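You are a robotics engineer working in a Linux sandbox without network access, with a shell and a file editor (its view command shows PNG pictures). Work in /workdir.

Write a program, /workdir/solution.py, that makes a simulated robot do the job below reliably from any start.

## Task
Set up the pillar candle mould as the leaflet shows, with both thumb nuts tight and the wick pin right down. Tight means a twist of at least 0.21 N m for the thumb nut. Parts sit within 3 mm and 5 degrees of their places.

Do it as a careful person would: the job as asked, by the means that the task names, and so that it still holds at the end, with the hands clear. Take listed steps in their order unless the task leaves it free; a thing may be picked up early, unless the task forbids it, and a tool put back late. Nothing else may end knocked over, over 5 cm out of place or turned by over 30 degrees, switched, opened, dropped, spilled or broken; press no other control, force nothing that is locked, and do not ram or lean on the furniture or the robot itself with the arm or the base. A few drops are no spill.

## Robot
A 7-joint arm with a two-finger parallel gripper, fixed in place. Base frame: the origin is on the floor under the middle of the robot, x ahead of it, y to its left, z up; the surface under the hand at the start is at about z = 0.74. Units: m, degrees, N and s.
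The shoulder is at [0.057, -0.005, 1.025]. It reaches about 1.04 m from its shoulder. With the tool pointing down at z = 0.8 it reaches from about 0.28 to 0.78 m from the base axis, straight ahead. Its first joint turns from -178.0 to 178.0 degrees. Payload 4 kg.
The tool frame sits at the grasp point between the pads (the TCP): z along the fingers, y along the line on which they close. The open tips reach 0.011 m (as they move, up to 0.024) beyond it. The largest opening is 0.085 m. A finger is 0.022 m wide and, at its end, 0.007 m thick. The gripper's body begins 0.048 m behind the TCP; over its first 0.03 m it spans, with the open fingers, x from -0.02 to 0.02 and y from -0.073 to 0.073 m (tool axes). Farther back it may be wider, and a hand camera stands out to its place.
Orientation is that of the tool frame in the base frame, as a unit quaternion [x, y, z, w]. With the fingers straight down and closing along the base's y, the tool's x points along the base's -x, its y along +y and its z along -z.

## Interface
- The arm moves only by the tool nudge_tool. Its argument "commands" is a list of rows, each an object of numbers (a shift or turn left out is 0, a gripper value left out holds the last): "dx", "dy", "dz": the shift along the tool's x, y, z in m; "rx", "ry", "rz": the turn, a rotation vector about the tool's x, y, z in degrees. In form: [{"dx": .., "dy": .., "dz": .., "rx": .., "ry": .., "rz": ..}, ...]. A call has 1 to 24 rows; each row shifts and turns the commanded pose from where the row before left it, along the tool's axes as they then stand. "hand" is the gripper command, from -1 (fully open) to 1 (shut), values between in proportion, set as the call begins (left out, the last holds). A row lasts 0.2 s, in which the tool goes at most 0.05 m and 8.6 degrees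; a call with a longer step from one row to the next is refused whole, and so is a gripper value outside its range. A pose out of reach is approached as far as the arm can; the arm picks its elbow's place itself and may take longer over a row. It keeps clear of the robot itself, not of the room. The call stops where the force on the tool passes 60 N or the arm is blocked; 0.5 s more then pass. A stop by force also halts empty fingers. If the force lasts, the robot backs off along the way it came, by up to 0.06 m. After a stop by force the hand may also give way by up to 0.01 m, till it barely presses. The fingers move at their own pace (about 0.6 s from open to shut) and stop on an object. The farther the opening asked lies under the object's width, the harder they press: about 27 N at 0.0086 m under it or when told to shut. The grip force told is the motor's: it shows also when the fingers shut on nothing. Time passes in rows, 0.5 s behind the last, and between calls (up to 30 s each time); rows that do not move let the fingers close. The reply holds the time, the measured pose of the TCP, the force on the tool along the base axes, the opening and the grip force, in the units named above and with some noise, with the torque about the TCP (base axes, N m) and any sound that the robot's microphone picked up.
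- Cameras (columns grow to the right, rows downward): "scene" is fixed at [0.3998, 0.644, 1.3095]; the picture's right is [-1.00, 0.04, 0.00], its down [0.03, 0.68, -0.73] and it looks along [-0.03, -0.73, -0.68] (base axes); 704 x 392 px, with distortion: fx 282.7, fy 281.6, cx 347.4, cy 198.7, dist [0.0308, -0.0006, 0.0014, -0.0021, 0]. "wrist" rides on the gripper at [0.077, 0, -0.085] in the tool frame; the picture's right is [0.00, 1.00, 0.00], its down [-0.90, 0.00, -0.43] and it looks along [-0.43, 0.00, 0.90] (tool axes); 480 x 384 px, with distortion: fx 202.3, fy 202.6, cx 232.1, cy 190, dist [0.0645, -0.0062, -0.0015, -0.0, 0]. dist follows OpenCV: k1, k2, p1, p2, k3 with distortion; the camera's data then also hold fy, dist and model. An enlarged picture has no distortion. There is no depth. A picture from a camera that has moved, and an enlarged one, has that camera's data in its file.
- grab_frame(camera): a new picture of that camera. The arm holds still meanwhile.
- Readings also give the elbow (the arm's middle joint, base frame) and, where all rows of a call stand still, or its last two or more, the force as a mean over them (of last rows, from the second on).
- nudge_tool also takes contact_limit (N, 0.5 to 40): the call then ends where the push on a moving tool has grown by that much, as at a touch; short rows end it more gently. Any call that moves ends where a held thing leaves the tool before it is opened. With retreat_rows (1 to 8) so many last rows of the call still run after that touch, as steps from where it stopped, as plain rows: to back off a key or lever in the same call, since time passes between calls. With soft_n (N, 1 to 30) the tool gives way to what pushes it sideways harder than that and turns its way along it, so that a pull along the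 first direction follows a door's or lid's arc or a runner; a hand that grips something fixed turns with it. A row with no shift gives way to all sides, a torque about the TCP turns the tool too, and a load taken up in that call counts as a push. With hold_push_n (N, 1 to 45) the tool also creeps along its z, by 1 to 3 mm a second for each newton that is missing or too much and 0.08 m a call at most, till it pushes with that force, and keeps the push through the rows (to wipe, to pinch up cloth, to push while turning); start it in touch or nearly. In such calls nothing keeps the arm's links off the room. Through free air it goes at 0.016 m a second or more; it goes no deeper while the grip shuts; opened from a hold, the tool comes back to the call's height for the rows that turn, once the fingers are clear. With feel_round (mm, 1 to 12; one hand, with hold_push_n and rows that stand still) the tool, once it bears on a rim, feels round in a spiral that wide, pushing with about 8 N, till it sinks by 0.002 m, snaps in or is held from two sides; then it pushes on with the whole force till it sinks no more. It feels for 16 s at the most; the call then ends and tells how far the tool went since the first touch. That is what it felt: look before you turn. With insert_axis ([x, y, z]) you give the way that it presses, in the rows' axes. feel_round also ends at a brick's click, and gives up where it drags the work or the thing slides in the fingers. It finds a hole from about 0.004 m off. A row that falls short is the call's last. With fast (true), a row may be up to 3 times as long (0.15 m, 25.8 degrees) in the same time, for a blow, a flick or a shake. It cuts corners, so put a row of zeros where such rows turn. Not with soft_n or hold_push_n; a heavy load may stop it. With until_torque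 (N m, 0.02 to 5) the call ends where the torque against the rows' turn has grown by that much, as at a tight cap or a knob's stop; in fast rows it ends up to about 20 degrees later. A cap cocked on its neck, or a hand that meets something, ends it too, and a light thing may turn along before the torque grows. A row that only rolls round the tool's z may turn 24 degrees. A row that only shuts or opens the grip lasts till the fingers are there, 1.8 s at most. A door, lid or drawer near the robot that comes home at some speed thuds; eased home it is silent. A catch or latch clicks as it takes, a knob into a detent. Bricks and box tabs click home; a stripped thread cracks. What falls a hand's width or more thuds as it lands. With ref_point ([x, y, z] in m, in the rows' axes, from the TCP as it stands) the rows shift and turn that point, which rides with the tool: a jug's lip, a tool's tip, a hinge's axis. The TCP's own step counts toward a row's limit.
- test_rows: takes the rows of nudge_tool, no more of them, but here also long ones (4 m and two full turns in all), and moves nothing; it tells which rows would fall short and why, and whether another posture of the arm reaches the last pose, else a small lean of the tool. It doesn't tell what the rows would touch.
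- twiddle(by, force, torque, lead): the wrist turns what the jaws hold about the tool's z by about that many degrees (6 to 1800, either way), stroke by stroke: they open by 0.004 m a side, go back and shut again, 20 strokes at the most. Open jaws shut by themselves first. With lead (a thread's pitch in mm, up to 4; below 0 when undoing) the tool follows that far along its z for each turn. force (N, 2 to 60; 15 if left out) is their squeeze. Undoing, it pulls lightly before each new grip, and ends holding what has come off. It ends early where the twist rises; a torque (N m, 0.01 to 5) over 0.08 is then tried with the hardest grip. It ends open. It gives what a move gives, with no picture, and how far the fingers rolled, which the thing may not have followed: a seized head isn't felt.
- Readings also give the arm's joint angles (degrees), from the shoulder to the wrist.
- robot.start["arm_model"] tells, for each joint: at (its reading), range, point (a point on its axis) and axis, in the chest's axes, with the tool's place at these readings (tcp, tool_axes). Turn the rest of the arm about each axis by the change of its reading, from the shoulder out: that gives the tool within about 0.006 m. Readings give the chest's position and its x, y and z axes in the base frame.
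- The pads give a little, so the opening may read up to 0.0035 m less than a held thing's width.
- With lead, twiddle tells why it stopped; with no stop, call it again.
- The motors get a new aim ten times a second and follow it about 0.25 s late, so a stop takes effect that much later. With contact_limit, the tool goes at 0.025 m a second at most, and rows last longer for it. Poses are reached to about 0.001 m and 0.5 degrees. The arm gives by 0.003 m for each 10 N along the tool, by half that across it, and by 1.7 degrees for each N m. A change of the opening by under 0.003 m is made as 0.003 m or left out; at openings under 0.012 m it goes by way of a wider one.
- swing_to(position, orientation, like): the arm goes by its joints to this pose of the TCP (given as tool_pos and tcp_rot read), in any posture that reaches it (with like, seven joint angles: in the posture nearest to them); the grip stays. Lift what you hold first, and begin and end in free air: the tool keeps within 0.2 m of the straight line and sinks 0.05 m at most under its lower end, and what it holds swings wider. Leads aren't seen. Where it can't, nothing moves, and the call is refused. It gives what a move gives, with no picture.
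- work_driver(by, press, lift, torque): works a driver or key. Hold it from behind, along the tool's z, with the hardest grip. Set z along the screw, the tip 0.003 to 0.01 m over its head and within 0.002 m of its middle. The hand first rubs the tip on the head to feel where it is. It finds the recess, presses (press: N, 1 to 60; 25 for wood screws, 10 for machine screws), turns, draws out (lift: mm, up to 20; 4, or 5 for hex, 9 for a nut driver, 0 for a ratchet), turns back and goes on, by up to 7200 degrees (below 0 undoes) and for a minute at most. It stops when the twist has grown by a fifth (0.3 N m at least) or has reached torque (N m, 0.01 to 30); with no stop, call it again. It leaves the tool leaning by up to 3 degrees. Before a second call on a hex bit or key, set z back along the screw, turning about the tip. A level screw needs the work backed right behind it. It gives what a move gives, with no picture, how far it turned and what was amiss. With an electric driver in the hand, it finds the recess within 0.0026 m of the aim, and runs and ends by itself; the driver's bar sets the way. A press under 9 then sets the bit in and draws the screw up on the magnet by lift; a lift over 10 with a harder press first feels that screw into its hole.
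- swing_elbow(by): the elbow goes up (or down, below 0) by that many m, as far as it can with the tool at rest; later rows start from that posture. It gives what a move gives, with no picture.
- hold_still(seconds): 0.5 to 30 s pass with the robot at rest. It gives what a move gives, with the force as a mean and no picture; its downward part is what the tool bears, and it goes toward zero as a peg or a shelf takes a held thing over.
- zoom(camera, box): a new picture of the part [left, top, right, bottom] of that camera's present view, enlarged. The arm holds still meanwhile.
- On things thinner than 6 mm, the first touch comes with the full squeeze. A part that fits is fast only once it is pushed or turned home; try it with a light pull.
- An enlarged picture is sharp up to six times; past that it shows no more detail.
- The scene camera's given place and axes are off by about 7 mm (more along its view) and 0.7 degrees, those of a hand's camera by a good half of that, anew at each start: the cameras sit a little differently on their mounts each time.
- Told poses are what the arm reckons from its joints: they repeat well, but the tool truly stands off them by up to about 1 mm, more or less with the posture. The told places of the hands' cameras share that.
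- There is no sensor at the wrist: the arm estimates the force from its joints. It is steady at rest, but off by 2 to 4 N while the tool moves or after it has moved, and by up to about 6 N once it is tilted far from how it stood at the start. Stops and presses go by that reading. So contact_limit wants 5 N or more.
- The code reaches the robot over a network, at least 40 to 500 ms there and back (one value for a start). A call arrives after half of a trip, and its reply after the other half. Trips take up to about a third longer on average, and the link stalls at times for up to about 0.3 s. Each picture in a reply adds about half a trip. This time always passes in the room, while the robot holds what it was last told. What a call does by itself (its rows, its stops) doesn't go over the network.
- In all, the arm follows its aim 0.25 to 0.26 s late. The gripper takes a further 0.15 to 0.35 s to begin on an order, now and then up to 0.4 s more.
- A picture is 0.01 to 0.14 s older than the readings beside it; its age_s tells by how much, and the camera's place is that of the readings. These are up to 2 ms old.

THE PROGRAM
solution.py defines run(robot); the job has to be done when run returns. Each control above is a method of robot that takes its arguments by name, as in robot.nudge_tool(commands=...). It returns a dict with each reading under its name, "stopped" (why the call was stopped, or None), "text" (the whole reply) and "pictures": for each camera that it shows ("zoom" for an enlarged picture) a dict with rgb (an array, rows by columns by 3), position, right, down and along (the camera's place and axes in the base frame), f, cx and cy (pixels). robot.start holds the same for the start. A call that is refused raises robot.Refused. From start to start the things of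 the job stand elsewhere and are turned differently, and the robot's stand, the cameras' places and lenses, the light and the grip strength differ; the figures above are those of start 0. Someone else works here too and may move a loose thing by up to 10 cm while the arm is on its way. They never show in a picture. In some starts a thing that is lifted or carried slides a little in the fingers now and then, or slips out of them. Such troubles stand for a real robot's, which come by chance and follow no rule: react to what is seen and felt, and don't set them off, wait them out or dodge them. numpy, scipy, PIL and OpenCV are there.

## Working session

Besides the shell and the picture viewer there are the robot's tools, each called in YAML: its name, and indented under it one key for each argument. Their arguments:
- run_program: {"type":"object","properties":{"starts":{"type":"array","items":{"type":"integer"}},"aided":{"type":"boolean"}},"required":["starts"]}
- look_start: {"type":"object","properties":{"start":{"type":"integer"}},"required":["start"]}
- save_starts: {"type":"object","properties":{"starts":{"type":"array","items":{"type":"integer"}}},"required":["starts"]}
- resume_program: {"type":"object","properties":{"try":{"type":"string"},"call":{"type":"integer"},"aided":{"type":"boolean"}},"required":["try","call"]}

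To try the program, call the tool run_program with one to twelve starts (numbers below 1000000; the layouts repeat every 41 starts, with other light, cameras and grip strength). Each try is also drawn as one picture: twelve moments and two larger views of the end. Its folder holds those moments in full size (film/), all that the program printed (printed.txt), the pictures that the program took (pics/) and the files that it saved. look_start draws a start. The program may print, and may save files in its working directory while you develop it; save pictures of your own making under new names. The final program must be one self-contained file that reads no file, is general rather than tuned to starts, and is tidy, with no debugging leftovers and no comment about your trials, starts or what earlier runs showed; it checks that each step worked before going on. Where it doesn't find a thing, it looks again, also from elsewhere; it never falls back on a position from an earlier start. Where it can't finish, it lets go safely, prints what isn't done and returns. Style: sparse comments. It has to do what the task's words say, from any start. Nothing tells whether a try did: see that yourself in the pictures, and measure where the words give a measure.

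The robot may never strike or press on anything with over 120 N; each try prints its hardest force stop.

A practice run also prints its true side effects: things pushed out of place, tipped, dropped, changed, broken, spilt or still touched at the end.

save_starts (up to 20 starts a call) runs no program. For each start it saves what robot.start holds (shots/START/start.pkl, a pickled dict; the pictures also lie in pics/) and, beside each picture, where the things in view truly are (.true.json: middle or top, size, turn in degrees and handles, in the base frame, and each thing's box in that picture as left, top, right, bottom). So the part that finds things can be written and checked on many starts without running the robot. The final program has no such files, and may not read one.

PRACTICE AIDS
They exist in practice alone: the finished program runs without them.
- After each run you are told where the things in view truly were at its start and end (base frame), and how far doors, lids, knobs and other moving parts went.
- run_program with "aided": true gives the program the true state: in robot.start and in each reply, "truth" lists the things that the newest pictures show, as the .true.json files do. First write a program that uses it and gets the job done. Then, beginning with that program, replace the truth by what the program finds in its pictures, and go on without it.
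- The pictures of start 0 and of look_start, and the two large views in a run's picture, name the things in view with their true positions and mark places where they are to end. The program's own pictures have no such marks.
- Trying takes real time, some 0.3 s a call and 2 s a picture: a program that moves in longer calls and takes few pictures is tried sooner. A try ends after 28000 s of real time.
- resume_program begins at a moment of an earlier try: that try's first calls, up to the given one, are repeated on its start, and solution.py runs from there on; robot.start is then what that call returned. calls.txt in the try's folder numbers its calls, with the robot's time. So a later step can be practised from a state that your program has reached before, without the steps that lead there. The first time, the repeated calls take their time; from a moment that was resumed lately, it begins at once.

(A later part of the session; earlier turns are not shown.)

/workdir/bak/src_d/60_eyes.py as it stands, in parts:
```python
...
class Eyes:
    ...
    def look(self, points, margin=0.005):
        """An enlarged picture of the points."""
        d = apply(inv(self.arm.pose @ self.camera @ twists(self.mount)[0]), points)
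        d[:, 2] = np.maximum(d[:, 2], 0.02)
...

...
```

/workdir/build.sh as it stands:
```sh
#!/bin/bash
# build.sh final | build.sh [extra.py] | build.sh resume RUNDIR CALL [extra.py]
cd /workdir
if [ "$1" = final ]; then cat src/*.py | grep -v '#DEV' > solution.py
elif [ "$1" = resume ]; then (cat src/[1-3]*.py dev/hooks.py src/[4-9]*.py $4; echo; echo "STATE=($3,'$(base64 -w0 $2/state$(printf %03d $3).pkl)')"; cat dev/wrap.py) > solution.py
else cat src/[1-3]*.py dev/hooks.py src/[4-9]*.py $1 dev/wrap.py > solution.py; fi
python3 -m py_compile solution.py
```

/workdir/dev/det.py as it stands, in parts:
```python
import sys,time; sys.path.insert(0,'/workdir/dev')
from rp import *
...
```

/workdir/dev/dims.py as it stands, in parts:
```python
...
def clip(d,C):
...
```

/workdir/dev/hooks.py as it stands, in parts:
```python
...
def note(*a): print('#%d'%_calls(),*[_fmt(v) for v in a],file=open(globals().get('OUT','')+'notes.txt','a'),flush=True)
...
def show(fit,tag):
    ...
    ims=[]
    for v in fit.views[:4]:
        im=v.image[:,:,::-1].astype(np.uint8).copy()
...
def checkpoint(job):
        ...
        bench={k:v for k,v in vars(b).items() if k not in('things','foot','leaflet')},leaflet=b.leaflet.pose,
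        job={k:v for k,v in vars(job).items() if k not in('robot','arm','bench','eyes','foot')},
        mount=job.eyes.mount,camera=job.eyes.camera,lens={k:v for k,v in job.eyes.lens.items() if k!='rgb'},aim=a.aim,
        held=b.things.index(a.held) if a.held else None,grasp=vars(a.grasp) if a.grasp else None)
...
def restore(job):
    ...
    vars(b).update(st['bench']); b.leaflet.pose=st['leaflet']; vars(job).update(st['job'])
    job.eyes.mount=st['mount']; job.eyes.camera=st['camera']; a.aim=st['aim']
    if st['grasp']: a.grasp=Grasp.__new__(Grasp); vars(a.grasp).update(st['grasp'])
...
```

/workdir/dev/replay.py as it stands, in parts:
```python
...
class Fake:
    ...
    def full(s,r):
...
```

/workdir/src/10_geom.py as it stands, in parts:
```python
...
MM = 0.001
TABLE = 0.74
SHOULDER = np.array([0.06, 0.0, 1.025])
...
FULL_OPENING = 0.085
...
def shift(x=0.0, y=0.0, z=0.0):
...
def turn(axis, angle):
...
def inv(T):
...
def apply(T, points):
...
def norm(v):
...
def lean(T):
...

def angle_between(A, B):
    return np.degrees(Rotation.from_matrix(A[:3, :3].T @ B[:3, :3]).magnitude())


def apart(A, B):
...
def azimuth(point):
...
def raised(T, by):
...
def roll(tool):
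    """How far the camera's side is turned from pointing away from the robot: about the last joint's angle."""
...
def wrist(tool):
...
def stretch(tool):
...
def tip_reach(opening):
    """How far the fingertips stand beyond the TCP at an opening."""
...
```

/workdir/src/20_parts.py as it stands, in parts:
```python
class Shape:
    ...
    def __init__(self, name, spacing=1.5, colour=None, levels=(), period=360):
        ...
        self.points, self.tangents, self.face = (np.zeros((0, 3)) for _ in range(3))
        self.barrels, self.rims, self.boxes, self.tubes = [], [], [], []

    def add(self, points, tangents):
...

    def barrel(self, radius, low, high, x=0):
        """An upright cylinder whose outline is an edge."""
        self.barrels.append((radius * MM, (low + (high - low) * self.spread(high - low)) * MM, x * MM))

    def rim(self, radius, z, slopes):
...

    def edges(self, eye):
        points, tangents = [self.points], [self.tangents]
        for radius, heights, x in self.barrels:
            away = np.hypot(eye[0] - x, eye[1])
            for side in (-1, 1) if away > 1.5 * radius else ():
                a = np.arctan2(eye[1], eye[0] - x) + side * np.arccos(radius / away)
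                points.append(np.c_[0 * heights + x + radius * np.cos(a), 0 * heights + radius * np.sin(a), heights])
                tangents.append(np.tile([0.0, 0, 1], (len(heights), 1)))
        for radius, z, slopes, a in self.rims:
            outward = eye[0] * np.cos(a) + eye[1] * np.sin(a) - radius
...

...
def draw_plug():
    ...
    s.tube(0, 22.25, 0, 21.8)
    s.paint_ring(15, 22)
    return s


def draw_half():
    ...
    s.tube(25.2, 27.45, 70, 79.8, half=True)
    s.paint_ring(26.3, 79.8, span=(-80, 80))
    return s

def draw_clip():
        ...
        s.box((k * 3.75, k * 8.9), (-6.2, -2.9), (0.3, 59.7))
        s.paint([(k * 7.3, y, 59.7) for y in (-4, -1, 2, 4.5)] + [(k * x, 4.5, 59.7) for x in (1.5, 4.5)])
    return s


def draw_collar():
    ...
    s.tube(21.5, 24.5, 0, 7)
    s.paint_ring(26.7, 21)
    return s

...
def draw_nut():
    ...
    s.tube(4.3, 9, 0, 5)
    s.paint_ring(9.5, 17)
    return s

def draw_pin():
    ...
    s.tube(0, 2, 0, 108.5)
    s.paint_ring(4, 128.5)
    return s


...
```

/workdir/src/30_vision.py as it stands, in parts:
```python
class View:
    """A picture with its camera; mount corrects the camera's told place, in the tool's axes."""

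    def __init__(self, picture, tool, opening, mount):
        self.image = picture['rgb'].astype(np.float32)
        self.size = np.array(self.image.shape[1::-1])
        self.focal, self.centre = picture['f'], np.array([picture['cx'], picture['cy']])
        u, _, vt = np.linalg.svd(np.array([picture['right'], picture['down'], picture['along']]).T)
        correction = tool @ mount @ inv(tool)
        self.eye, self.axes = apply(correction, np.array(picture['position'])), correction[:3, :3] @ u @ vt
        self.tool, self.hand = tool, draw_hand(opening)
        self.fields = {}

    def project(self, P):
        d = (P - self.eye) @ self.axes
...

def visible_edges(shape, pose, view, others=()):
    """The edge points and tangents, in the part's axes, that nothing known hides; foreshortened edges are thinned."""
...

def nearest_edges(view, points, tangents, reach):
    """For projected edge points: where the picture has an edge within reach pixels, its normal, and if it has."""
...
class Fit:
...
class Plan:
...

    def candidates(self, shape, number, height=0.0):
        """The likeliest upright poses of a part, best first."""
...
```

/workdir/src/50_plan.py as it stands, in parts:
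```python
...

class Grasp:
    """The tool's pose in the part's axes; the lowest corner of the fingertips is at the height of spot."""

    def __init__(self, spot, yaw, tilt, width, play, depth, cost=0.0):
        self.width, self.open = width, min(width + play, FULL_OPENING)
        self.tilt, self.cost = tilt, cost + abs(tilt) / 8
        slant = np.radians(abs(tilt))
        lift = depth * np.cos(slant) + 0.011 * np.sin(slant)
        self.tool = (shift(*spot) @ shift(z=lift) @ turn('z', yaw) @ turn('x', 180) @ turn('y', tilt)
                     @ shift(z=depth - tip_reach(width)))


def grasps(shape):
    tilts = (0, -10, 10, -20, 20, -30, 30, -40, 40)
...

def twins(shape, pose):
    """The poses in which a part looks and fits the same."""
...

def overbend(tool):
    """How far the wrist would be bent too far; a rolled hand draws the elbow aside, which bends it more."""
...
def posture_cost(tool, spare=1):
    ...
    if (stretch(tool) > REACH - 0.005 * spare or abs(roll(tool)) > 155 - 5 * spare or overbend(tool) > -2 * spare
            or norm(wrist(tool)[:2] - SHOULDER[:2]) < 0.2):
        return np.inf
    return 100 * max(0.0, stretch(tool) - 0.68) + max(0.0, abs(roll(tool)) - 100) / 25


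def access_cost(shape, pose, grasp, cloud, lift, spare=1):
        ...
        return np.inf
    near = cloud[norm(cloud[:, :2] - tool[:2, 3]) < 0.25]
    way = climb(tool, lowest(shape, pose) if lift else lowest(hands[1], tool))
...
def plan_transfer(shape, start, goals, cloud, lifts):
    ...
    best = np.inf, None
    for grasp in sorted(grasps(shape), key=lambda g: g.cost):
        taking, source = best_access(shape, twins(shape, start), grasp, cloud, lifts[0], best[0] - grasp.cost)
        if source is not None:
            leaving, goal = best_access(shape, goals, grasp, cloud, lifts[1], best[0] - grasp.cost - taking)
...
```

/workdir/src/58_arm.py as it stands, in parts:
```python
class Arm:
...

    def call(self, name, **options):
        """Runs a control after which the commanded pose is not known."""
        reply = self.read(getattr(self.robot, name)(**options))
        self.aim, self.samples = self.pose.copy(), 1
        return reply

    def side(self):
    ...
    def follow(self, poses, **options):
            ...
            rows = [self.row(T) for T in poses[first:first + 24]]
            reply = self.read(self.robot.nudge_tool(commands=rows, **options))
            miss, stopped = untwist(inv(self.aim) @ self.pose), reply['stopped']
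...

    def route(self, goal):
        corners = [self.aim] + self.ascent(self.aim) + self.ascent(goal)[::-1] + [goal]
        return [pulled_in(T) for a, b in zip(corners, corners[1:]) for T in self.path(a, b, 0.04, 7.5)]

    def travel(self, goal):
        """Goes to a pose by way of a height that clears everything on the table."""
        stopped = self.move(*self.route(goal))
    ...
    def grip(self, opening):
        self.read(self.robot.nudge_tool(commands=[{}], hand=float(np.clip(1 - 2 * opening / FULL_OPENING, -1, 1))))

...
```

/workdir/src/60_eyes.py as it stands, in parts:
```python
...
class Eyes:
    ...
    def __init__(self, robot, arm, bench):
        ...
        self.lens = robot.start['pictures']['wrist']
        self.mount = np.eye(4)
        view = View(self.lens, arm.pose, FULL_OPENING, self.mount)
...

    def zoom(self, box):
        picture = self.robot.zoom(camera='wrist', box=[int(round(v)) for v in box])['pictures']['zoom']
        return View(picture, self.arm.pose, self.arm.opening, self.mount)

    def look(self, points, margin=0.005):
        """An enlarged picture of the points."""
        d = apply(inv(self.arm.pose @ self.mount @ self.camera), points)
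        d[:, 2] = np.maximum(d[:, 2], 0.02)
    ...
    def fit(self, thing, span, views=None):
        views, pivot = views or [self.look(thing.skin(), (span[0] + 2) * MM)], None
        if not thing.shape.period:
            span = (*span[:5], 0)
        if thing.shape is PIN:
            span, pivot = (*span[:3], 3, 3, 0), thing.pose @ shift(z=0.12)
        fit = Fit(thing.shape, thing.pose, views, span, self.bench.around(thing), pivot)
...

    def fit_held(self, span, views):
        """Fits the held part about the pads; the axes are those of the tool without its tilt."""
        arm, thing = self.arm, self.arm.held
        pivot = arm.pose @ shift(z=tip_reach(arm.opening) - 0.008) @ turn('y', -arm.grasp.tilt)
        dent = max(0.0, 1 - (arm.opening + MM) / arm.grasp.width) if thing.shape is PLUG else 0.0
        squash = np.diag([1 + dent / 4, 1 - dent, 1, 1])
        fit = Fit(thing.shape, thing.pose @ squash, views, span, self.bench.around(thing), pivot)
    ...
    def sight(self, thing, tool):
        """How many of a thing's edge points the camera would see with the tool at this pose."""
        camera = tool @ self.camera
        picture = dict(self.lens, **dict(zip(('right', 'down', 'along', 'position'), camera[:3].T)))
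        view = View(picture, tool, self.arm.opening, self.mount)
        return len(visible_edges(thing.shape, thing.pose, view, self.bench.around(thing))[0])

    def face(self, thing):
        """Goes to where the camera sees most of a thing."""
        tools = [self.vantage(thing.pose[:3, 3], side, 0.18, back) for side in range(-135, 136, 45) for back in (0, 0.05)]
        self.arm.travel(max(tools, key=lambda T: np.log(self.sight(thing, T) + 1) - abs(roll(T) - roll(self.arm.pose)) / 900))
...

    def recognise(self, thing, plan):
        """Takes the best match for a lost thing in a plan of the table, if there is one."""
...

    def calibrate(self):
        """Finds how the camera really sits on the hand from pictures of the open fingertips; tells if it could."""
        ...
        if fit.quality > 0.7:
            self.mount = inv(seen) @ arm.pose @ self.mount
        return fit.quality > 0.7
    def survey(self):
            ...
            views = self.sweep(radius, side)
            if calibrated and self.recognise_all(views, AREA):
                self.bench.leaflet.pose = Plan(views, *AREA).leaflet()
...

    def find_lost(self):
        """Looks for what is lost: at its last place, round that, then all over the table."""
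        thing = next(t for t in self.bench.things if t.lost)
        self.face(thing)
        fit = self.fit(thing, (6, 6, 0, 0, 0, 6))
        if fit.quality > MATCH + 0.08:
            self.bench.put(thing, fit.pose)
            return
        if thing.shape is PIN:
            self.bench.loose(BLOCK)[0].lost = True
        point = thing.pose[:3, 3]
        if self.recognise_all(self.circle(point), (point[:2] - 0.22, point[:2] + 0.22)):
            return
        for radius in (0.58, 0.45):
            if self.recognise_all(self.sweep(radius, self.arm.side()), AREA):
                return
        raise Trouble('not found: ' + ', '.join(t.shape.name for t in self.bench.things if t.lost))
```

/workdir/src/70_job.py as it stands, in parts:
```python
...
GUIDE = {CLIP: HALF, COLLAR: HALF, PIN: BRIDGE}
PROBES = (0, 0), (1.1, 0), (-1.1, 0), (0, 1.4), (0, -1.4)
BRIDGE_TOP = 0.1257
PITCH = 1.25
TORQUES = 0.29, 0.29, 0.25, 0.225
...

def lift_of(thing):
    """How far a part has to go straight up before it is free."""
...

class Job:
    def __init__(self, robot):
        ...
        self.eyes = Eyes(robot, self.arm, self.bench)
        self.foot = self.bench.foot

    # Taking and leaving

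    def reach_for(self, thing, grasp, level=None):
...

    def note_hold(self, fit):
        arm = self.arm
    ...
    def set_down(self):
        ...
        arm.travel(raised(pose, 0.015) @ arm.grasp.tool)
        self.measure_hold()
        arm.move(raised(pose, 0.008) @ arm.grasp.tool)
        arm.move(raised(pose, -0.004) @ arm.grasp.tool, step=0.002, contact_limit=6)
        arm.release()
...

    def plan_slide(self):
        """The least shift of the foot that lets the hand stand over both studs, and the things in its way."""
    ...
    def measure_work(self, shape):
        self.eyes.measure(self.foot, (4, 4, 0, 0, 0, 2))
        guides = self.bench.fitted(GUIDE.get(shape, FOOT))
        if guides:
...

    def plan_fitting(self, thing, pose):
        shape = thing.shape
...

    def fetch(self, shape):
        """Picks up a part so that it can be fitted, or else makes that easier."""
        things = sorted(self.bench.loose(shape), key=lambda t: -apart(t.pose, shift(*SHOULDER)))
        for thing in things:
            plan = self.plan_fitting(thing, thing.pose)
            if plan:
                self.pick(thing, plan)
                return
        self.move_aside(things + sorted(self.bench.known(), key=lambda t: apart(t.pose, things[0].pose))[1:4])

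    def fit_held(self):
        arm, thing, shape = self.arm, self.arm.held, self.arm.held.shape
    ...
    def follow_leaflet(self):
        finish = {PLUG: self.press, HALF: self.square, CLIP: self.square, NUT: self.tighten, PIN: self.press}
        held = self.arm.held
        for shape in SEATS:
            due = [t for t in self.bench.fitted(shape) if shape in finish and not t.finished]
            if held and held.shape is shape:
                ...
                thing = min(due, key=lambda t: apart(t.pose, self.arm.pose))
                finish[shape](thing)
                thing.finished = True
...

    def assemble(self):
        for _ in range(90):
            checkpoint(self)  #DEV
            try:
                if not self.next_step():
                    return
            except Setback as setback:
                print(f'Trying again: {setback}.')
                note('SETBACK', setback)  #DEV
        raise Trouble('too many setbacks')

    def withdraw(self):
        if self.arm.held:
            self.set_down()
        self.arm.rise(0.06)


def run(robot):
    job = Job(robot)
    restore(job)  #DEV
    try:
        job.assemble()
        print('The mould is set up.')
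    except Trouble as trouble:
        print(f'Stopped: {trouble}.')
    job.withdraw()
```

```bash
cd /workdir && cp -r src bak/src_e && cat > dev/ed.py <<'EOF'
def sub(f,a,b,cnt=1):
    f='/workdir/'+f; s=open(f).read(); assert s.count(a)>=1,(f,a[:70]); assert cnt==0 or s.count(a)==1,('many',f,a[:70]); open(f,'w').write(s.replace(a,b))
def cut(f,a,b,new=''):
    f='/workdir/'+f; s=open(f).read(); i=s.index(a); j=s.index(b,i) if b else len(s); open(f,'w').write(s[:i]+new+s[j:])
G,P,V,L,B,A,E,J=('src/'+n+'.py' for n in('10_geom','20_parts','30_vision','50_plan','55_bench','58_arm','60_eyes','70_job'))
EOF
python3 - <<'EOF'
import sys; sys.path.insert(0,'/workdir/dev')
from ed import *
# geometry
sub(G,'def angle_between(','''def standing(T):
    return T[2, 2] > 0.75


def angle_between(''')
# parts
sub(P,'''        self.barrels, self.rims, self.boxes, self.tubes = [], [], [], []
''','''        self.barrels, self.rims, self.boxes, self.tubes, self.rests = [], [], [], [], []
''')
sub(P,'''    def barrel(self, radius, low, high, x=0):
        """An upright cylinder whose outline is an edge."""
        self.barrels.append((radius * MM, (low + (high - low) * self.spread(high - low)) * MM, x * MM))
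''','''    def barrel(self, radius, low, high, x=0, half=False):
        """An upright cylinder whose outline is an edge."""
        self.barrels.append((radius * MM, (low + (high - low) * self.spread(high - low)) * MM, x * MM, half))
''')
sub(P,'''        for radius, heights, x in self.barrels:
            away = np.hypot(eye[0] - x, eye[1])
            for side in (-1, 1) if away > 1.5 * radius else ():
                a = np.arctan2(eye[1], eye[0] - x) + side * np.arccos(radius / away)
                points.append(np.c_[0 * heights + x + radius * np.cos(a), 0 * heights + radius * np.sin(a), heights])
                tangents.append(np.tile([0.0, 0, 1], (len(heights), 1)))
''','''        for radius, heights, x, half in self.barrels:
            away = np.hypot(eye[0] - x, eye[1])
            for side in (-1, 1) if away > 1.5 * radius else ():
                a = np.arctan2(eye[1], eye[0] - x) + side * np.arccos(radius / away)
                if not half or np.cos(a) > 0.15:
                    points.append(np.c_[0 * heights + x + radius * np.cos(a), 0 * heights + radius * np.sin(a), heights])
                    tangents.append(np.tile([0.0, 0, 1], (len(heights), 1)))
''')
sub(P,'''    def edges(self, eye):''','''    def rest(self, pitch, spin, width, height, z, ys=(0,)):
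        """A way to lie when fallen, and where to grip it then: at z and ys, with the fingertips at that height."""
        pose = turn('y', pitch) @ turn('z', spin)
        pose = shift(*-apply(pose, self.middle())[:2], -apply(pose, self.skin())[:, 2].min()) @ pose
        spots = [(*apply(pose, np.array([0, y, z]) * MM)[:2], height * MM) for y in ys]
        self.rests.append((pose, width * MM, spots))

    def middle(self):
        return (self.skin().min(0) + self.skin().max(0)) / 2

    def edges(self, eye):''')
sub(P,'''    s.paint_ring(15, 22)
''','''    s.paint_ring(15, 22)
    s.rest(90, 0, 48, 14, 15)
    s.rest(180, 0, 48, 3, 0)
''')
sub(P,'''    s.paint_ring(26.3, 79.8, span=(-80, 80))
''','''    s.barrel(27.6, 3, 77, half=True)
    s.paint_ring(26.3, 79.8, span=(-80, 80))
    s.rest(90, 0, 18.5, 18.5, 40, (-33, 33))
    s.rest(90, 180, 54, 6, 40)
''')
sub(P,'''[(k * x, 4.5, 59.7) for x in (1.5, 4.5)])
''','''[(k * x, 4.5, 59.7) for x in (1.5, 4.5)])
    for spin in (0, 90, 180, 270):
        s.rest(90, spin, 18 if spin % 180 else 12.5, 2.2, 30)
''')
sub(P,'''    s.paint_ring(26.7, 21)
''','''    s.arc(24.2, 0)
    s.arc(21.8, 0)
    s.paint_ring(26.7, 21)
    s.rest(90, 0, 57, 18.5, 15)
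    s.rest(180, 0, 57, 2.2, 0)
''')
sub(P,'''    s.paint_ring(9.5, 17)
''','''    s.arc(14.5, 5)
    s.arc(9, 0)
    s.arc(4.3, 0)
    s.paint_ring(9.5, 17)
    s.rest(90, 0, 29, 4.5, 15)
    s.rest(180, 0, 29, 2.2, 0)
''')
sub(P,'''    s.paint_ring(4, 128.5)
''','''    s.paint_ring(4, 128.5)
    s.rest(86.4, 0, 18, 2.2, 114)
''')
# vision
cut(V,'class View:','    def project','''class View:
    """A picture, with the tool's pose and opening and the camera's pose in the tool's axes."""

    def __init__(self, picture, tool, opening, camera):
        self.image = picture['rgb'].astype(np.float32)
        self.size = np.array(self.image.shape[1::-1])
        self.focal, self.centre = picture['f'], np.array([picture['cx'], picture['cy']])
        self.eye, self.axes = apply(tool, camera[:3, 3]), tool[:3, :3] @ camera[:3, :3]
        self.tool, self.hand = tool, draw_hand(opening)
        self.fields = {}

''')
cut(V,'def visible_edges(','def nearest_edges','''def unhidden(points, eye, solid, place, margin):
    """Which points the eye sees past a solid; place takes both into the solid's axes."""
    rays, lengths = eye - points, norm(eye - points)[:, None]
    along = points[:, None] + rays[:, None] * np.minimum(SIGHT_STEPS / lengths, 1)[..., None]
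    return (solid.distance(apply(place, along)) > margin).all(1)


def visible_edges(shape, pose, view, others=()):
    """The edge points and tangents, in the part's axes, that nothing known hides; foreshortened edges are thinned."""
    eye = apply(inv(pose), view.eye)
    points, tangents = shape.edges(eye)
    broadside = norm(np.cross(eye - points, tangents)) / norm(eye - points)
    keep = view.shows(view.project(apply(pose, points))) & (broadside > 0.2 + 0.65 * (np.arange(len(points)) * 0.618 % 1))
    margins = 0.35 * np.gradient(SIGHT_STEPS)
    for solid, place, margin in [(shape, pose, -0.3 * MM), (view.hand, view.tool, MM)] + [(s, T, margins) for s, T in others]:
        keep[keep] = unhidden(points[keep], eye, solid, inv(place) @ pose, margin)
    return points[keep], tangents[keep]


def top_view(shape, rest):
    """A part from above: its level edges as (height, points, tangents), and points on its coloured faces."""
    eye = apply(inv(rest), np.array([0, 0, 1.0]))
    points, tangents = shape.edges(eye)
    if standing(rest):
        levels, face, band = shape.levels, shape.face, 0.4 * MM
    else:
        seen = unhidden(points, eye, shape, np.eye(4), -0.3 * MM)
        points, tangents = apply(rest, points[seen]), tangents[seen] @ rest[:3, :3].T
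        heights, counts = np.unique(np.round(points[:, 2] / 0.004) * 0.004, return_counts=True)
        levels, band = [heights[i] for i in np.argsort(-counts)[:3]], 2 * MM
        face = apply(rest, shape.skin()[unhidden(shape.skin(), eye, shape, np.eye(4), 0.2 * MM)])
    groups = [(z, (abs(tangents[:, 2]) < 0.3) & (abs(points[:, 2] - z) < band)) for z in levels]
    return [(z, points[chosen], tangents[chosen]) for z, chosen in groups], face


def level_frame(shape, pose):
    """Level axes at a part's middle, with x along its axis if it lies."""
    x, y = pose[:2, 2 if lean(pose) > 45 else 0]
    return shift(*apply(pose, shape.middle())) @ turn('z', np.degrees(np.arctan2(y, x)))


''')
sub(V,'class View:','''SIGHT_STEPS = np.r_[1.2:12:1.2, 12:60:2, 60:300:3] * MM


class View:''')
cut(V,'    def candidates(',None,'''    def candidates(self, shape, rest, height=0.0):
        """The likeliest poses of a part that rests in this way at this height, as (score, pose), best first."""
        groups, face = top_view(shape, rest)
        radius = int(norm(apply(rest, shape.skin())[:, :2]).max() / self.STEP) + 4
        total = sum(len(points) for _, points, _ in groups)
        _, count, chromas = self.layer(groups[0][0] + height)
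        tint = np.zeros_like(count)
        for window, inside, chroma in chromas:
            tint[window] += likeness(chroma, shape) * inside
        tint /= np.maximum(count, 1)
        best, yaws = np.full(count.shape, -1.0, np.float32), np.zeros(count.shape, np.float32)
        for yaw in np.arange(0, max(shape.period, 1) if lean(rest) < 45 else 360, min(20, 200 / radius)):
            R = turn('z', yaw)
            score = 0
            for z, points, tangents in groups:
                template = self.stamp(apply(R, points), doubled_normals(apply(R, tangents)), radius)
                for channel in range(2):
                    score += cv2.filter2D(self.layer(z + height)[0][..., channel], -1, template[..., channel]) / total
            template = self.stamp(apply(R, face), np.ones(len(face)) / len(face), radius)
            score = score * (0.1 + cv2.filter2D(tint, -1, template))
            yaws[score > best] = yaw
            best = np.maximum(best, score)
        poses = []
        for _ in range(4):
            cell = np.unravel_index(best.argmax(), best.shape)
            poses.append((best[cell], shift(*self.grid[cell], TABLE + height) @ turn('z', yaws[cell]) @ rest))
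            best[norm(self.grid - self.grid[cell]) < 0.018] = -1
        return poses


''')
# planning
cut(L,'class Grasp:','def grasps(','''class Grasp:
    """The tool's pose in the axes of a part that rests so; the lowest corner of the fingertips is at the height of spot."""

    def __init__(self, spot, yaw, tilt, width, play, depth, cost=0.0, rest=np.eye(4)):
        self.width, self.open = width, min(width + play, FULL_OPENING)
        self.cost, self.up = cost + abs(tilt) / 8, rest[2, :3]
        slant = np.radians(abs(tilt))
        lift = depth * np.cos(slant) + 0.011 * np.sin(slant)
        self.tool = (inv(rest) @ shift(*spot) @ shift(z=lift) @ turn('z', yaw) @ turn('x', 180) @ turn('y', tilt)
                     @ shift(z=depth - tip_reach(width)))


''')
cut(L,'def twins(','def overbend','''def fallen_grasps(shape):
    return [Grasp(spot, yaw, side * tilt, width, 0.014, 0.005, 0, rest) for rest, width, spots in shape.rests for spot in spots
            for yaw in (0, 180) for side in (-1, 1) for tilt in (5, 18, 30, 38, 45, 52, 60)]


def twins(shape, pose):
    """The poses in which a part looks and fits the same."""
    lying = lean(pose) > 45
    poses = [pose @ turn('z', a) for a in np.arange(0, 360, shape.period or (180 if lying else 15))]
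    return poses + [pose @ shift(z=0.06) @ turn('y', 180)] if shape is CLIP and lying else poses


''')
sub(L,'''            or norm(wrist(tool)[:2] - SHOULDER[:2]) < 0.2):
        return np.inf
    return 100 * max(0.0, stretch(tool) - 0.68) + max(0.0, abs(roll(tool)) - 100) / 25
''','''            or norm(wrist(tool)[:2] - SHOULDER[:2]) < 0.2 or tool[2, 2] > -0.45):
        return np.inf
    return 100 * max(0.0, stretch(tool) - 0.68) + max(0.0, abs(roll(tool)) - 100) / 25 + max(0.0, lean(tool) - 45) / 5
''')
sub(L,'''    near = cloud[norm(cloud[:, :2] - tool[:2, 3]) < 0.25]''','''    near = cloud[norm(cloud[:, :2] - (tool[:2, 3] + wrist(tool)[:2]) / 2) < 0.25]''')
sub(L,'''    for grasp in sorted(grasps(shape), key=lambda g: g.cost):
        taking, source = best_access(shape, twins(shape, start), grasp, cloud, lifts[0], best[0] - grasp.cost)
''','''    for grasp in sorted(grasps(shape) if standing(start) else fallen_grasps(shape), key=lambda g: g.cost):
        sources = [T for T in twins(shape, start) if T[2, :3] @ grasp.up > 0.7]
        taking, source = best_access(shape, sources, grasp, cloud, lifts[0], best[0] - grasp.cost)
''')
# arm
sub(A,'''        reply = self.read(getattr(self.robot, name)(**options))
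        self.aim, self.samples = self.pose.copy(), 1
        return reply
''','''        reply = self.send(name, **options)
        self.aim, self.samples = self.pose.copy(), 1
        return reply
''')
sub(A,'''    def call(self, name''','''    def send(self, name, **options):
        try:
            return self.read(getattr(self.robot, name)(**options))
        except self.robot.Refused as reason:
            self.aim, self.samples = self.pose.copy(), 1
            raise Setback(f'the robot refused a move: {reason}') from None

    def call(self, name''')
sub(A,"reply = self.read(self.robot.nudge_tool(commands=rows, **options))","reply = self.send('nudge_tool', commands=rows, **options)")
sub(A,"self.read(self.robot.nudge_tool(commands=[{}], hand=float(np.clip(1 - 2 * opening / FULL_OPENING, -1, 1))))","self.send('nudge_tool', commands=[{}], hand=float(np.clip(1 - 2 * opening / FULL_OPENING, -1, 1)))")
cut(A,'    def route(','    def travel','''    def route(self, goal):
        up, down = [self.aim] + self.ascent(self.aim), self.ascent(goal)[::-1] + [goal]
        corners = up + [self.aloft(T) for T in self.path(up[-1], down[0], 0.04, 7.5)[:-1]] + down
        return [pulled_in(T) for T in corners[1:]]

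''')
# eyes
cut(E,'        self.mount = np.eye(4)','    def zoom','''        u, _, vt = np.linalg.svd(np.array([self.lens[axis] for axis in ('right', 'down', 'along')]).T)
        self.camera = inv(arm.pose) @ np.vstack([np.c_[u @ vt, self.lens['position']], [0, 0, 0, 1]])

''')
sub(E,'return View(picture, self.arm.pose, self.arm.opening, self.mount)','return View(picture, self.arm.pose, self.arm.opening, self.camera)')
sub(E,'self.arm.pose @ self.mount @ self.camera','self.arm.pose @ self.camera')
sub(E,'''        views, pivot = views or [self.look(thing.skin(), (span[0] + 2) * MM)], None
        if not thing.shape.period:
            span = (*span[:5], 0)
        if thing.shape is PIN:
''','''        views, pivot = views or [self.look(thing.skin(), (span[0] + 2) * MM)], level_frame(thing.shape, thing.pose)
        if not thing.shape.period and lean(thing.pose) < 5:
            span = (*span[:5], 0)
        if thing.shape is PIN and standing(thing.pose):
''')
sub(E,'''        """Fits the held part about the pads; the axes are those of the tool without its tilt."""
        arm, thing = self.arm, self.arm.held
        pivot = arm.pose @ shift(z=tip_reach(arm.opening) - 0.008) @ turn('y', -arm.grasp.tilt)
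''','''        """Fits the held part about the pads; the axes are those of the tool without its tilt."""
        arm, thing = self.arm, self.arm.held
        tilt = np.degrees(np.arctan2(arm.pose[2, 0], -arm.pose[2, 2]))
        pivot = arm.pose @ shift(z=tip_reach(arm.opening) - 0.008) @ turn('y', -tilt)
''')
cut(E,'        camera = tool @ self.camera\n        picture','        return len(visible','''        view = View(self.lens, tool, self.arm.opening, self.camera)
''')
sub(E,"tools = [self.vantage(thing.pose[:3, 3], side, 0.18, back)","tools = [self.vantage(thing.skin().mean(0), side, 0.18, back)")
cut(E,'    def recognise(','    def calibrate(','''    def guesses(self, shape, plan, fallen):
        """Likely poses of a part, as (score, pose); a part that may have fallen can lie any way, also on the foot."""
        rests = [np.eye(4)] * (shape is not PIN) + [rest for rest, _, _ in shape.rests if fallen]
        poses = [entry for rest in rests for entry in plan.candidates(shape, rest)]
        foot, block = self.bench.foot, self.bench.loose(BLOCK)[0]
        if fallen and not foot.lost:
            poses += [(score, T) for rest in rests for score, T in plan.candidates(shape, rest, FOOT.levels[0])
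                      if apart(T, foot.pose) < 0.09]
        poses = [(score, T) for score, T in poses if score > 0.1 and not self.bench.taken(shape, T)]
        return poses + [(1, block.pose @ IN_BLOCK)] if shape is PIN and not block.lost else poses

    def recognise(self, thing, plan, fallen):
        """Takes the best match for a lost thing in a plan of the table, if there is one."""
        shape, best, found = thing.shape, 0, None
        for score, guess in self.guesses(shape, plan, fallen):
            views = [v for v in plan.views if v.shows(v.project(apply(guess, shape.skin())), -10).mean() > 0.2]
            others = [(t.shape, t.pose) for t in self.bench.known() if apart(t.pose, guess) < 0.2]
            span, pivot = (5, 5, 0, 0, 0, 10 if shape.period else 0), level_frame(shape, guess)
            if lean(guess) > 45:
                span = (5, 5, 1, 12 if shape is HALF else 0, 0, 10)
            elif shape is PIN:
                span, pivot = (1, 1, 0, 3, 3, 0), guess
            fit = Fit(shape, guess, views, span, others, pivot)
            note('match', shape.name, score, fit.quality, fit.count, fit.pose)  #DEV
            merit = np.sqrt(score) * (fit.quality - 0.45) * fit.count
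            if fit.quality > MATCH and merit > best:
                best, found = merit, fit
        if found:
            show(found, 'found')  #DEV
            thing.seat, thing.finished = None, False
            self.bench.put(thing, found.pose)

    def recognise_all(self, views, area, fallen):
        plan = Plan(views, *area)
        for thing in self.bench.things:
            if thing.lost:
                self.recognise(thing, plan, fallen)
        return not any(thing.lost for thing in self.bench.things)

''')
sub(E,'self.mount = inv(seen) @ arm.pose @ self.mount','self.camera = inv(seen) @ arm.pose @ self.camera')
sub(E,'if calibrated and self.recognise_all(views, AREA):','if calibrated and self.recognise_all(views, AREA, False):')
cut(E,'    def find_lost(',None,'''    def find_lost(self):
        """Looks for what is lost: at its last place, round that, then all over the table."""
        thing = next(t for t in self.bench.things if t.lost)
        self.face(thing)
        fit = self.fit(thing, (6, 6, 0, 0, 0, 6))
        if fit.quality > MATCH + 0.08:
            self.bench.put(thing, fit.pose)
            return
        if thing.shape is PIN:
            self.bench.loose(BLOCK)[0].lost = True
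        point = thing.skin().mean(0)
        if self.recognise_all(self.circle(point), (point[:2] - 0.22, point[:2] + 0.22), True):
            return
        for radius in (0.58, 0.45):
            if self.recognise_all(self.sweep(radius, self.arm.side()), AREA, True):
                return
        raise Trouble('not found: ' + ', '.join(t.shape.name for t in self.bench.things if t.lost))
''')
# job
cut(J,'def lift_of(','class Job','''def lift_of(shape, pose):
    """How far a part has to go straight up before it is free."""
    if not standing(pose):
        return 0.01
    if pose[2, 3] > TABLE + 0.012:
        return ENTRY[shape] + 0.003
    return BLOCK_DEPTH + 0.005 if shape is PIN else 0.01


''')
sub(J,'BRIDGE_TOP = 0.1257','BRIDGE_TOP = 0.1257\nBLOCK_DEPTH = 0.0333')
cut(J,'    def note_hold(','    def plan_slide(','''    def measure_hold(self, *spans):
        """Finds how the part lies in the fingers, and tells if it could.

        One picture tells depth poorly, so a freer fit counts only where it is clearly better.
        """
        arm, thing = self.arm, self.arm.held
        views = [self.eyes.look(thing.skin(), 0.012)]
        first, *freer = (self.eyes.fit_held(span, views) for span in spans or (SUNK, SWUNG))
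        best = max([first] + [fit for fit in freer if fit.quality > first.quality + 0.1], key=lambda fit: fit.quality)
        if best.quality < MATCH:
            fits = [self.eyes.fit_held(span, views) for span in ((4, 3, 4, 3, 4, 20), (12, 1, 16, 0, 40, 0), (8, 3, 10, 10, 25, 12))]
            best = max([best] + [fit for fit in fits if fit.quality > best.quality + 0.1], key=lambda fit: fit.quality)
        if best.quality > 0.42:
            thing.pose, arm.grasp.tool = best.pose, inv(best.pose) @ arm.pose
        return best.quality > 0.42

    def pick(self, thing, plan):
        arm = self.arm
        grasp, thing.pose, _ = plan
        self.take_hold(thing, grasp)
        sway = 2 if thing.shape is PIN else 0 if standing(thing.pose) else 4
        if not self.measure_hold((2, 2, 0, sway, sway, 4)):
            thing.lost = True
            arm.release()
            raise Setback(f'the {thing.shape.name} is not gripped as planned')
        arm.move(raised(arm.aim, lift_of(thing.shape, thing.pose)), step=0.01)

    def places(self, thing, upright):
        """Clear poses to leave a part in, standing or lying."""
        shape = thing.shape
        if upright and shape is PIN:
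            return twins(PIN, self.bench.loose(BLOCK)[0].pose @ IN_BLOCK)
        rests = [np.eye(4)] if upright else [T for rest, _, _ in shape.rests if lean(rest) > 45 for T in twins(shape, rest)]
        return [shift(*spot, TABLE) @ turn('z', a) @ rest
                for spot in self.bench.free_spots(thing) for a in range(0, 360, 30) for rest in rests]

    def plan_move(self, thing, pose, goals):
        lifts = [lift_of(thing.shape, T) for T in [pose] + goals[:1]]
        return goals and plan_transfer(thing.shape, pose, goals, self.bench.cloud(thing), lifts)

    def choose_place(self, thing):
        """Where to leave the held part: upright if that can be done, and so that the next move can be made from there."""
        shape, cloud = thing.shape, self.bench.cloud(thing)
        for upright in (True, False):
            options = [(access_cost(shape, T, self.arm.grasp, cloud, lift_of(shape, T), 0.5), T) for T in self.places(thing, upright)]
            poses = [T for cost, T in sorted(options, key=lambda option: option[0]) if cost < np.inf]
            onward = self.seat_poses(shape) if upright else self.places(thing, True)
            if poses:
                return next((T for T in poses[:12] if self.plan_move(thing, T, onward)), poses[0])
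        raise Trouble(f'there is no room to set the {shape.name} down')

    def set_down(self):
        arm, thing = self.arm, self.arm.held
        arm.rise()
        pose = self.choose_place(thing)
        lift = lift_of(thing.shape, pose)
        arm.travel(pulled_in(raised(pose, lift + 0.025) @ arm.grasp.tool))
        known = self.measure_hold()
        if known and thing.shape is PIN and standing(pose):
            block = self.bench.loose(BLOCK)[0]
            self.eyes.glance(block, (4, 4, 0, 0, 0, 4))
            pose[:2, 3] = block.pose[:2, 3]
            if not self.push_home(pose, BLOCK_DEPTH):
                raise Setback('the pin does not go into its block')
        else:
            arm.move(raised(pose, 0.008 if known else 0.03) @ arm.grasp.tool)
            arm.move(raised(pose, -0.004 if known else -0.015) @ arm.grasp.tool, step=0.002, contact_limit=6)
            note('set down', inv(pose) @ thing.pose, arm.force)  #DEV
        arm.release()
        thing.pose, thing.lost = pose, not known
        arm.move(pulled_in(raised(arm.aim, 0.03)), step=0.01)
        arm.rise()

    def move_aside(self, things):
        """Takes the first of the things that can be gripped to a clear place, and stands it up if it has fallen."""
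        for thing in things:
            if thing.shape in (FOOT, BLOCK) or thing.seat is not None or thing.shape is PIN and standing(thing.pose):
                continue
            for upright in (True,) if standing(thing.pose) else (True, False):
                plan = self.plan_move(thing, thing.pose, self.places(thing, upright))
                if plan:
                    self.pick(thing, plan)
                    self.set_down()
                    return
        raise Trouble(f'the {things[0].shape.name} cannot be gripped where it is')

''')
sub(J,'PROBES =','''# Spans for a held part that has sunk or swung between the pads.
SUNK, SWUNG = (0, 0.6, 4, 0.7, 1.2, 1.5), (7, 0.5, 10, 1, 20, 1)
PROBES =''')
sub(J,"        self.eyes.measure(self.foot, (4, 4, 0, 0, 0, 2))\n        guides","        self.eyes.glance(self.foot, (4, 4, 0, 0, 0, 2))\n        guides")
sub(J,'''            self.measure_hold()
            self.measure_work(shape)
''','''            if not self.measure_hold():
                return False
            self.measure_work(shape)
''')
sub(J,'''            self.measure_hold()
            goal = self.target(shape, seat)
''','''            if not self.measure_hold():
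                return False
            goal = self.target(shape, seat)
''')
cut(J,'    def plan_fitting(','    def fit_held(','''    def fetch(self, shape):
        """Picks up a part so that it can be fitted, or else makes that easier."""
        things = sorted(self.bench.loose(shape), key=lambda t: (standing(t.pose), -apart(t.pose, shift(*SHOULDER))))
        for thing in things if standing(things[0].pose) else ():
            plan = self.plan_move(thing, thing.pose, self.seat_poses(shape))
            if plan:
                self.pick(thing, plan)
                return
        self.move_aside(things[:1 + standing(things[0].pose)] + sorted(self.bench.known(), key=lambda t: apart(t.pose, things[0].pose))[1:4])

''')
cut(J,'    def assemble(',None,'''    def assemble(self):
        setbacks = []
        for _ in range(120):
            checkpoint(self)  #DEV
            try:
                if not self.next_step():
                    return
            except Setback as setback:
                note('SETBACK', setback)  #DEV
                setbacks.append(str(setback))
                if setbacks.count(setbacks[-1]) > 6:
                    raise Trouble(setback) from None
                print(f'Trying again: {setback}.')
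        raise Trouble('the steps make no headway')

    def undone(self):
        """The parts that are not fitted or not finished."""
        return [t.shape.name for t in self.bench.things
                if t.shape in SEATS and (t.seat is None or t.lost or t.shape in self.finishing and not t.finished)]

    def withdraw(self):
        """Leaves what the hand holds on the table and takes the hand clear."""
        for _ in range(3):
            try:
                if self.arm.held:
                    self.set_down()
                self.arm.rise(0.06)
                return
            except (Setback, Trouble) as reason:
                print(f'While withdrawing: {reason}.')


def run(robot):
    job = Job(robot)
    restore(job)  #DEV
    try:
        job.assemble()
        print('The mould is set up.')
    except Trouble as trouble:
        print(f'Stopped: {trouble}. Not done: {", ".join(job.undone())}.')
    job.withdraw()
''')
sub(J,'''        self.foot = self.bench.foot

''','''        self.foot = self.bench.foot
        self.finishing = {PLUG: self.press, HALF: self.square, CLIP: self.square, NUT: self.tighten, PIN: self.press}

''')
sub(J,'''        finish = {PLUG: self.press, HALF: self.square, CLIP: self.square, NUT: self.tighten, PIN: self.press}
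''','')
sub(J,'if shape in finish and not','if shape in self.finishing and not')
sub(J,'                finish[shape](thing)','                self.finishing[shape](thing)')
# dev
sub('dev/hooks.py',"'eyes','foot')}","'eyes','foot','finishing')}")
sub('dev/hooks.py',"mount=job.eyes.mount,","")
sub('dev/hooks.py',"job.eyes.mount=st['mount']; ","")
sub('dev/hooks.py',"fit.views[:4]","fit.views[:6]")
EOF
cat > dev/x_topple.py <<'EOF'


def topple(job, thing, tilt, height, dist):
    arm = job.arm
    plan = job.plan_move(thing, thing.pose, job.places(thing, True))
    if thing.shape is PIN:
        plan = job.plan_move(thing, thing.pose, job.seat_poses(PIN))
    if not plan: return
    job.pick(thing, plan)
    spot = job.bench.free_spots(thing)[0]
    a = azimuth(spot)
    arm.rise()
    T = shift(*spot, TABLE + 0.1) @ turn('z', a) @ turn('y', -tilt) @ turn('z', dist) @ turn('x', 180)
    T = raised(T, TABLE + height - arm.bottom(T))
    arm.travel(T)
    arm.held = None
    arm.grip(min(0.085, arm.opening + 0.04))
    thing.lost = True
    arm.rise()


def run(robot):
    job = Job(robot)
    if not restore(job):
        job.eyes.survey()
        rng = np.random.default_rng(int(abs(robot.start['tool_pos'][0]) * 1e4))
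        things = [job.bench.loose(s)[0] for s in TOPPLE]
        for thing in things:
            try:
                topple(job, thing, rng.uniform(25, 45), rng.uniform(0.01, 0.12), rng.uniform(-100, 100))
                checkpoint(job)
                for _ in range(7):
                    try:
                        if any(t.lost for t in job.bench.things): job.eyes.find_lost()
                        elif job.arm.held: job.set_down()
                        elif not standing(thing.pose): job.move_aside([thing])
                        else:
                            job.eyes.inspect(thing, (4, 4, 0, 0, 0, 4)); print('stands', thing.shape.name); break
                    except Setback as s: print('setback', s); note('SETBACK', s)
                    checkpoint(job)
            except (Setback, Trouble) as s:
                print('trouble', s); note('TROUBLE', s); job.bench.things.remove(thing); job.arm.held = None
TOPPLE = (CLIP, HALF, PIN, NUT, COLLAR, PLUG)
EOF
./build.sh dev/x_topple.py
```

```text
(no output)
```

run_program:
  starts: [2,9]
  aided: true

```text
start 2: the program ran to its end; ended at 511 s after 251 calls; force stops 0; side effects: none; picture: runs/018_start2/film.png
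truly, at the start (base frame, m): mould foot middle [0.516, 0.15, 0.81], turned -87.0 degrees; mould plug middle [0.623, 0.113, 0.751], turned 66.0 degrees; mould half middle [0.41, 0.295, 0.78], turned 141.0 degrees; mould clip middle [0.665, 0.018, 0.77], turned -118.0 degrees; mould half middle [0.544, 0.395, 0.78], turned 141.0 degrees; mould clip middle [0.514, -0.088, 0.77], turned -107.0 degrees; pouring collar middle [0.626, 0.279, 0.75], turned -100.0 degrees; mould bridge middle [0.42, 0.157, 0.751], turned -98.0 degrees; wick pin middle [0.518, 0.01, 0.81], turned -91.0 degrees; thumb nut middle [0.362, 0.024, 0.748], turned 119.0 degrees; thumb nut middle [0.438, -0.061, 0.748], turned -25.0 degrees; pin block middle [0.519, 0.009, 0.76], turned -91.0 degrees
truly, at the end (base frame, m): mould foot middle [0.52, 0.15, 0.81], turned -90.0 degrees; mould plug middle [0.603, 0.311, 0.751], turned -80.0 degrees; mould half middle [0.477, 0.311, 0.78], turned 0.0 degrees; mould clip middle [0.624, -0.008, 0.77], turned -180.0 degrees; mould half middle [0.545, 0.397, 0.78], turned 145.0 degrees; mould clip middle [0.514, -0.088, 0.77], turned -107.0 degrees; pouring collar middle [0.677, 0.254, 0.75], turned -88.0 degrees; mould bridge middle [0.42, 0.157, 0.751], turned -98.0 degrees; wick pin middle [0.431, 0.236, 0.746], turned 101.0 degrees; thumb nut middle [0.618, 0.265, 0.748], turned -33.0 degrees; thumb nut middle [0.438, -0.061, 0.748], turned -25.0 degrees; leaflet middle [0.837, 0.156, 0.873], turned -76.0 degrees; pin block middle [0.518, 0.009, 0.76], turned -91.0 degrees
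solution.py:1278: UserWarning: Gimbal lock detected. Setting third angle to zero since it is not possible to uniquely determine all angles.
  note('match', shape.name, score, fit.quality, fit.count, fit.pose)  #DEV
stands clip
stands half
trouble the pin cannot be gripped where it is
trouble the nut cannot be gripped where it is
trouble the collar is not where it was
stands plug

start 9: the program ran to its end; ended at 520 s after 309 calls; force stops 0; side effects: none; picture: runs/018_start9/film.png
truly, at the start (base frame, m): mould foot middle [0.539, 0.218, 0.81], turned -99.0 degrees; mould plug middle [0.504, 0.049, 0.751], turned -97.0 degrees; mould half middle [0.638, 0.053, 0.78], turned -10.0 degrees; mould clip middle [0.638, 0.186, 0.77], turned -106.0 degrees; mould half middle [0.486, 0.402, 0.78], turned -25.0 degrees; mould clip middle [0.494, -0.038, 0.77], turned -102.0 degrees; pouring collar middle [0.697, 0.273, 0.75], turned 121.0 degrees; mould bridge middle [0.395, 0.182, 0.751], turned -65.0 degrees; wick pin middle [0.563, -0.112, 0.81], turned -117.0 degrees; thumb nut middle [0.372, 0.057, 0.748], turned 74.0 degrees; thumb nut middle [0.436, 0.019, 0.748], turned -151.0 degrees
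truly, at the end (base frame, m): mould foot middle [0.539, 0.218, 0.81], turned -99.0 degrees; mould plug middle [0.521, 0.13, 0.762], turned 32.0 degrees; mould half middle [0.614, 0.014, 0.78], turned -85.0 degrees; mould clip middle [0.479, 0.361, 0.746], turned 134.0 degrees; mould half middle [0.486, 0.402, 0.78], turned -25.0 degrees; mould clip middle [0.494, -0.038, 0.77], turned -102.0 degrees; pouring collar middle [0.597, 0.059, 0.75], turned -156.0 degrees; mould bridge middle [0.395, 0.182, 0.751], turned -65.0 degrees; wick pin middle [0.446, 0.232, 0.746], turned 161.0 degrees; thumb nut middle [0.472, 0.267, 0.751], turned 99.0 degrees; thumb nut middle [0.436, 0.019, 0.748], turned -151.0 degrees; pin block middle [0.563, -0.114, 0.76], turned -117.0 degrees; brown wax layer middle [0.65, -0.35, 0.748], turned -90.0 degrees; cream wax layer middle [0.735, -0.35, 0.746], turned -90.0 degrees
solution.py:1278: UserWarning: Gimbal lock detected. Setting third angle to zero since it is not possible to uniquely determine all angles.
  note('match', shape.name, score, fit.quality, fit.count, fit.pose)  #DEV
trouble the clip cannot be gripped where it is
stands half
trouble the pin cannot be gripped where it is
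setback the nut is not where it was
setback the nut is not where it was
setback the nut is not where it was
stands collar
trouble not found: plug
```

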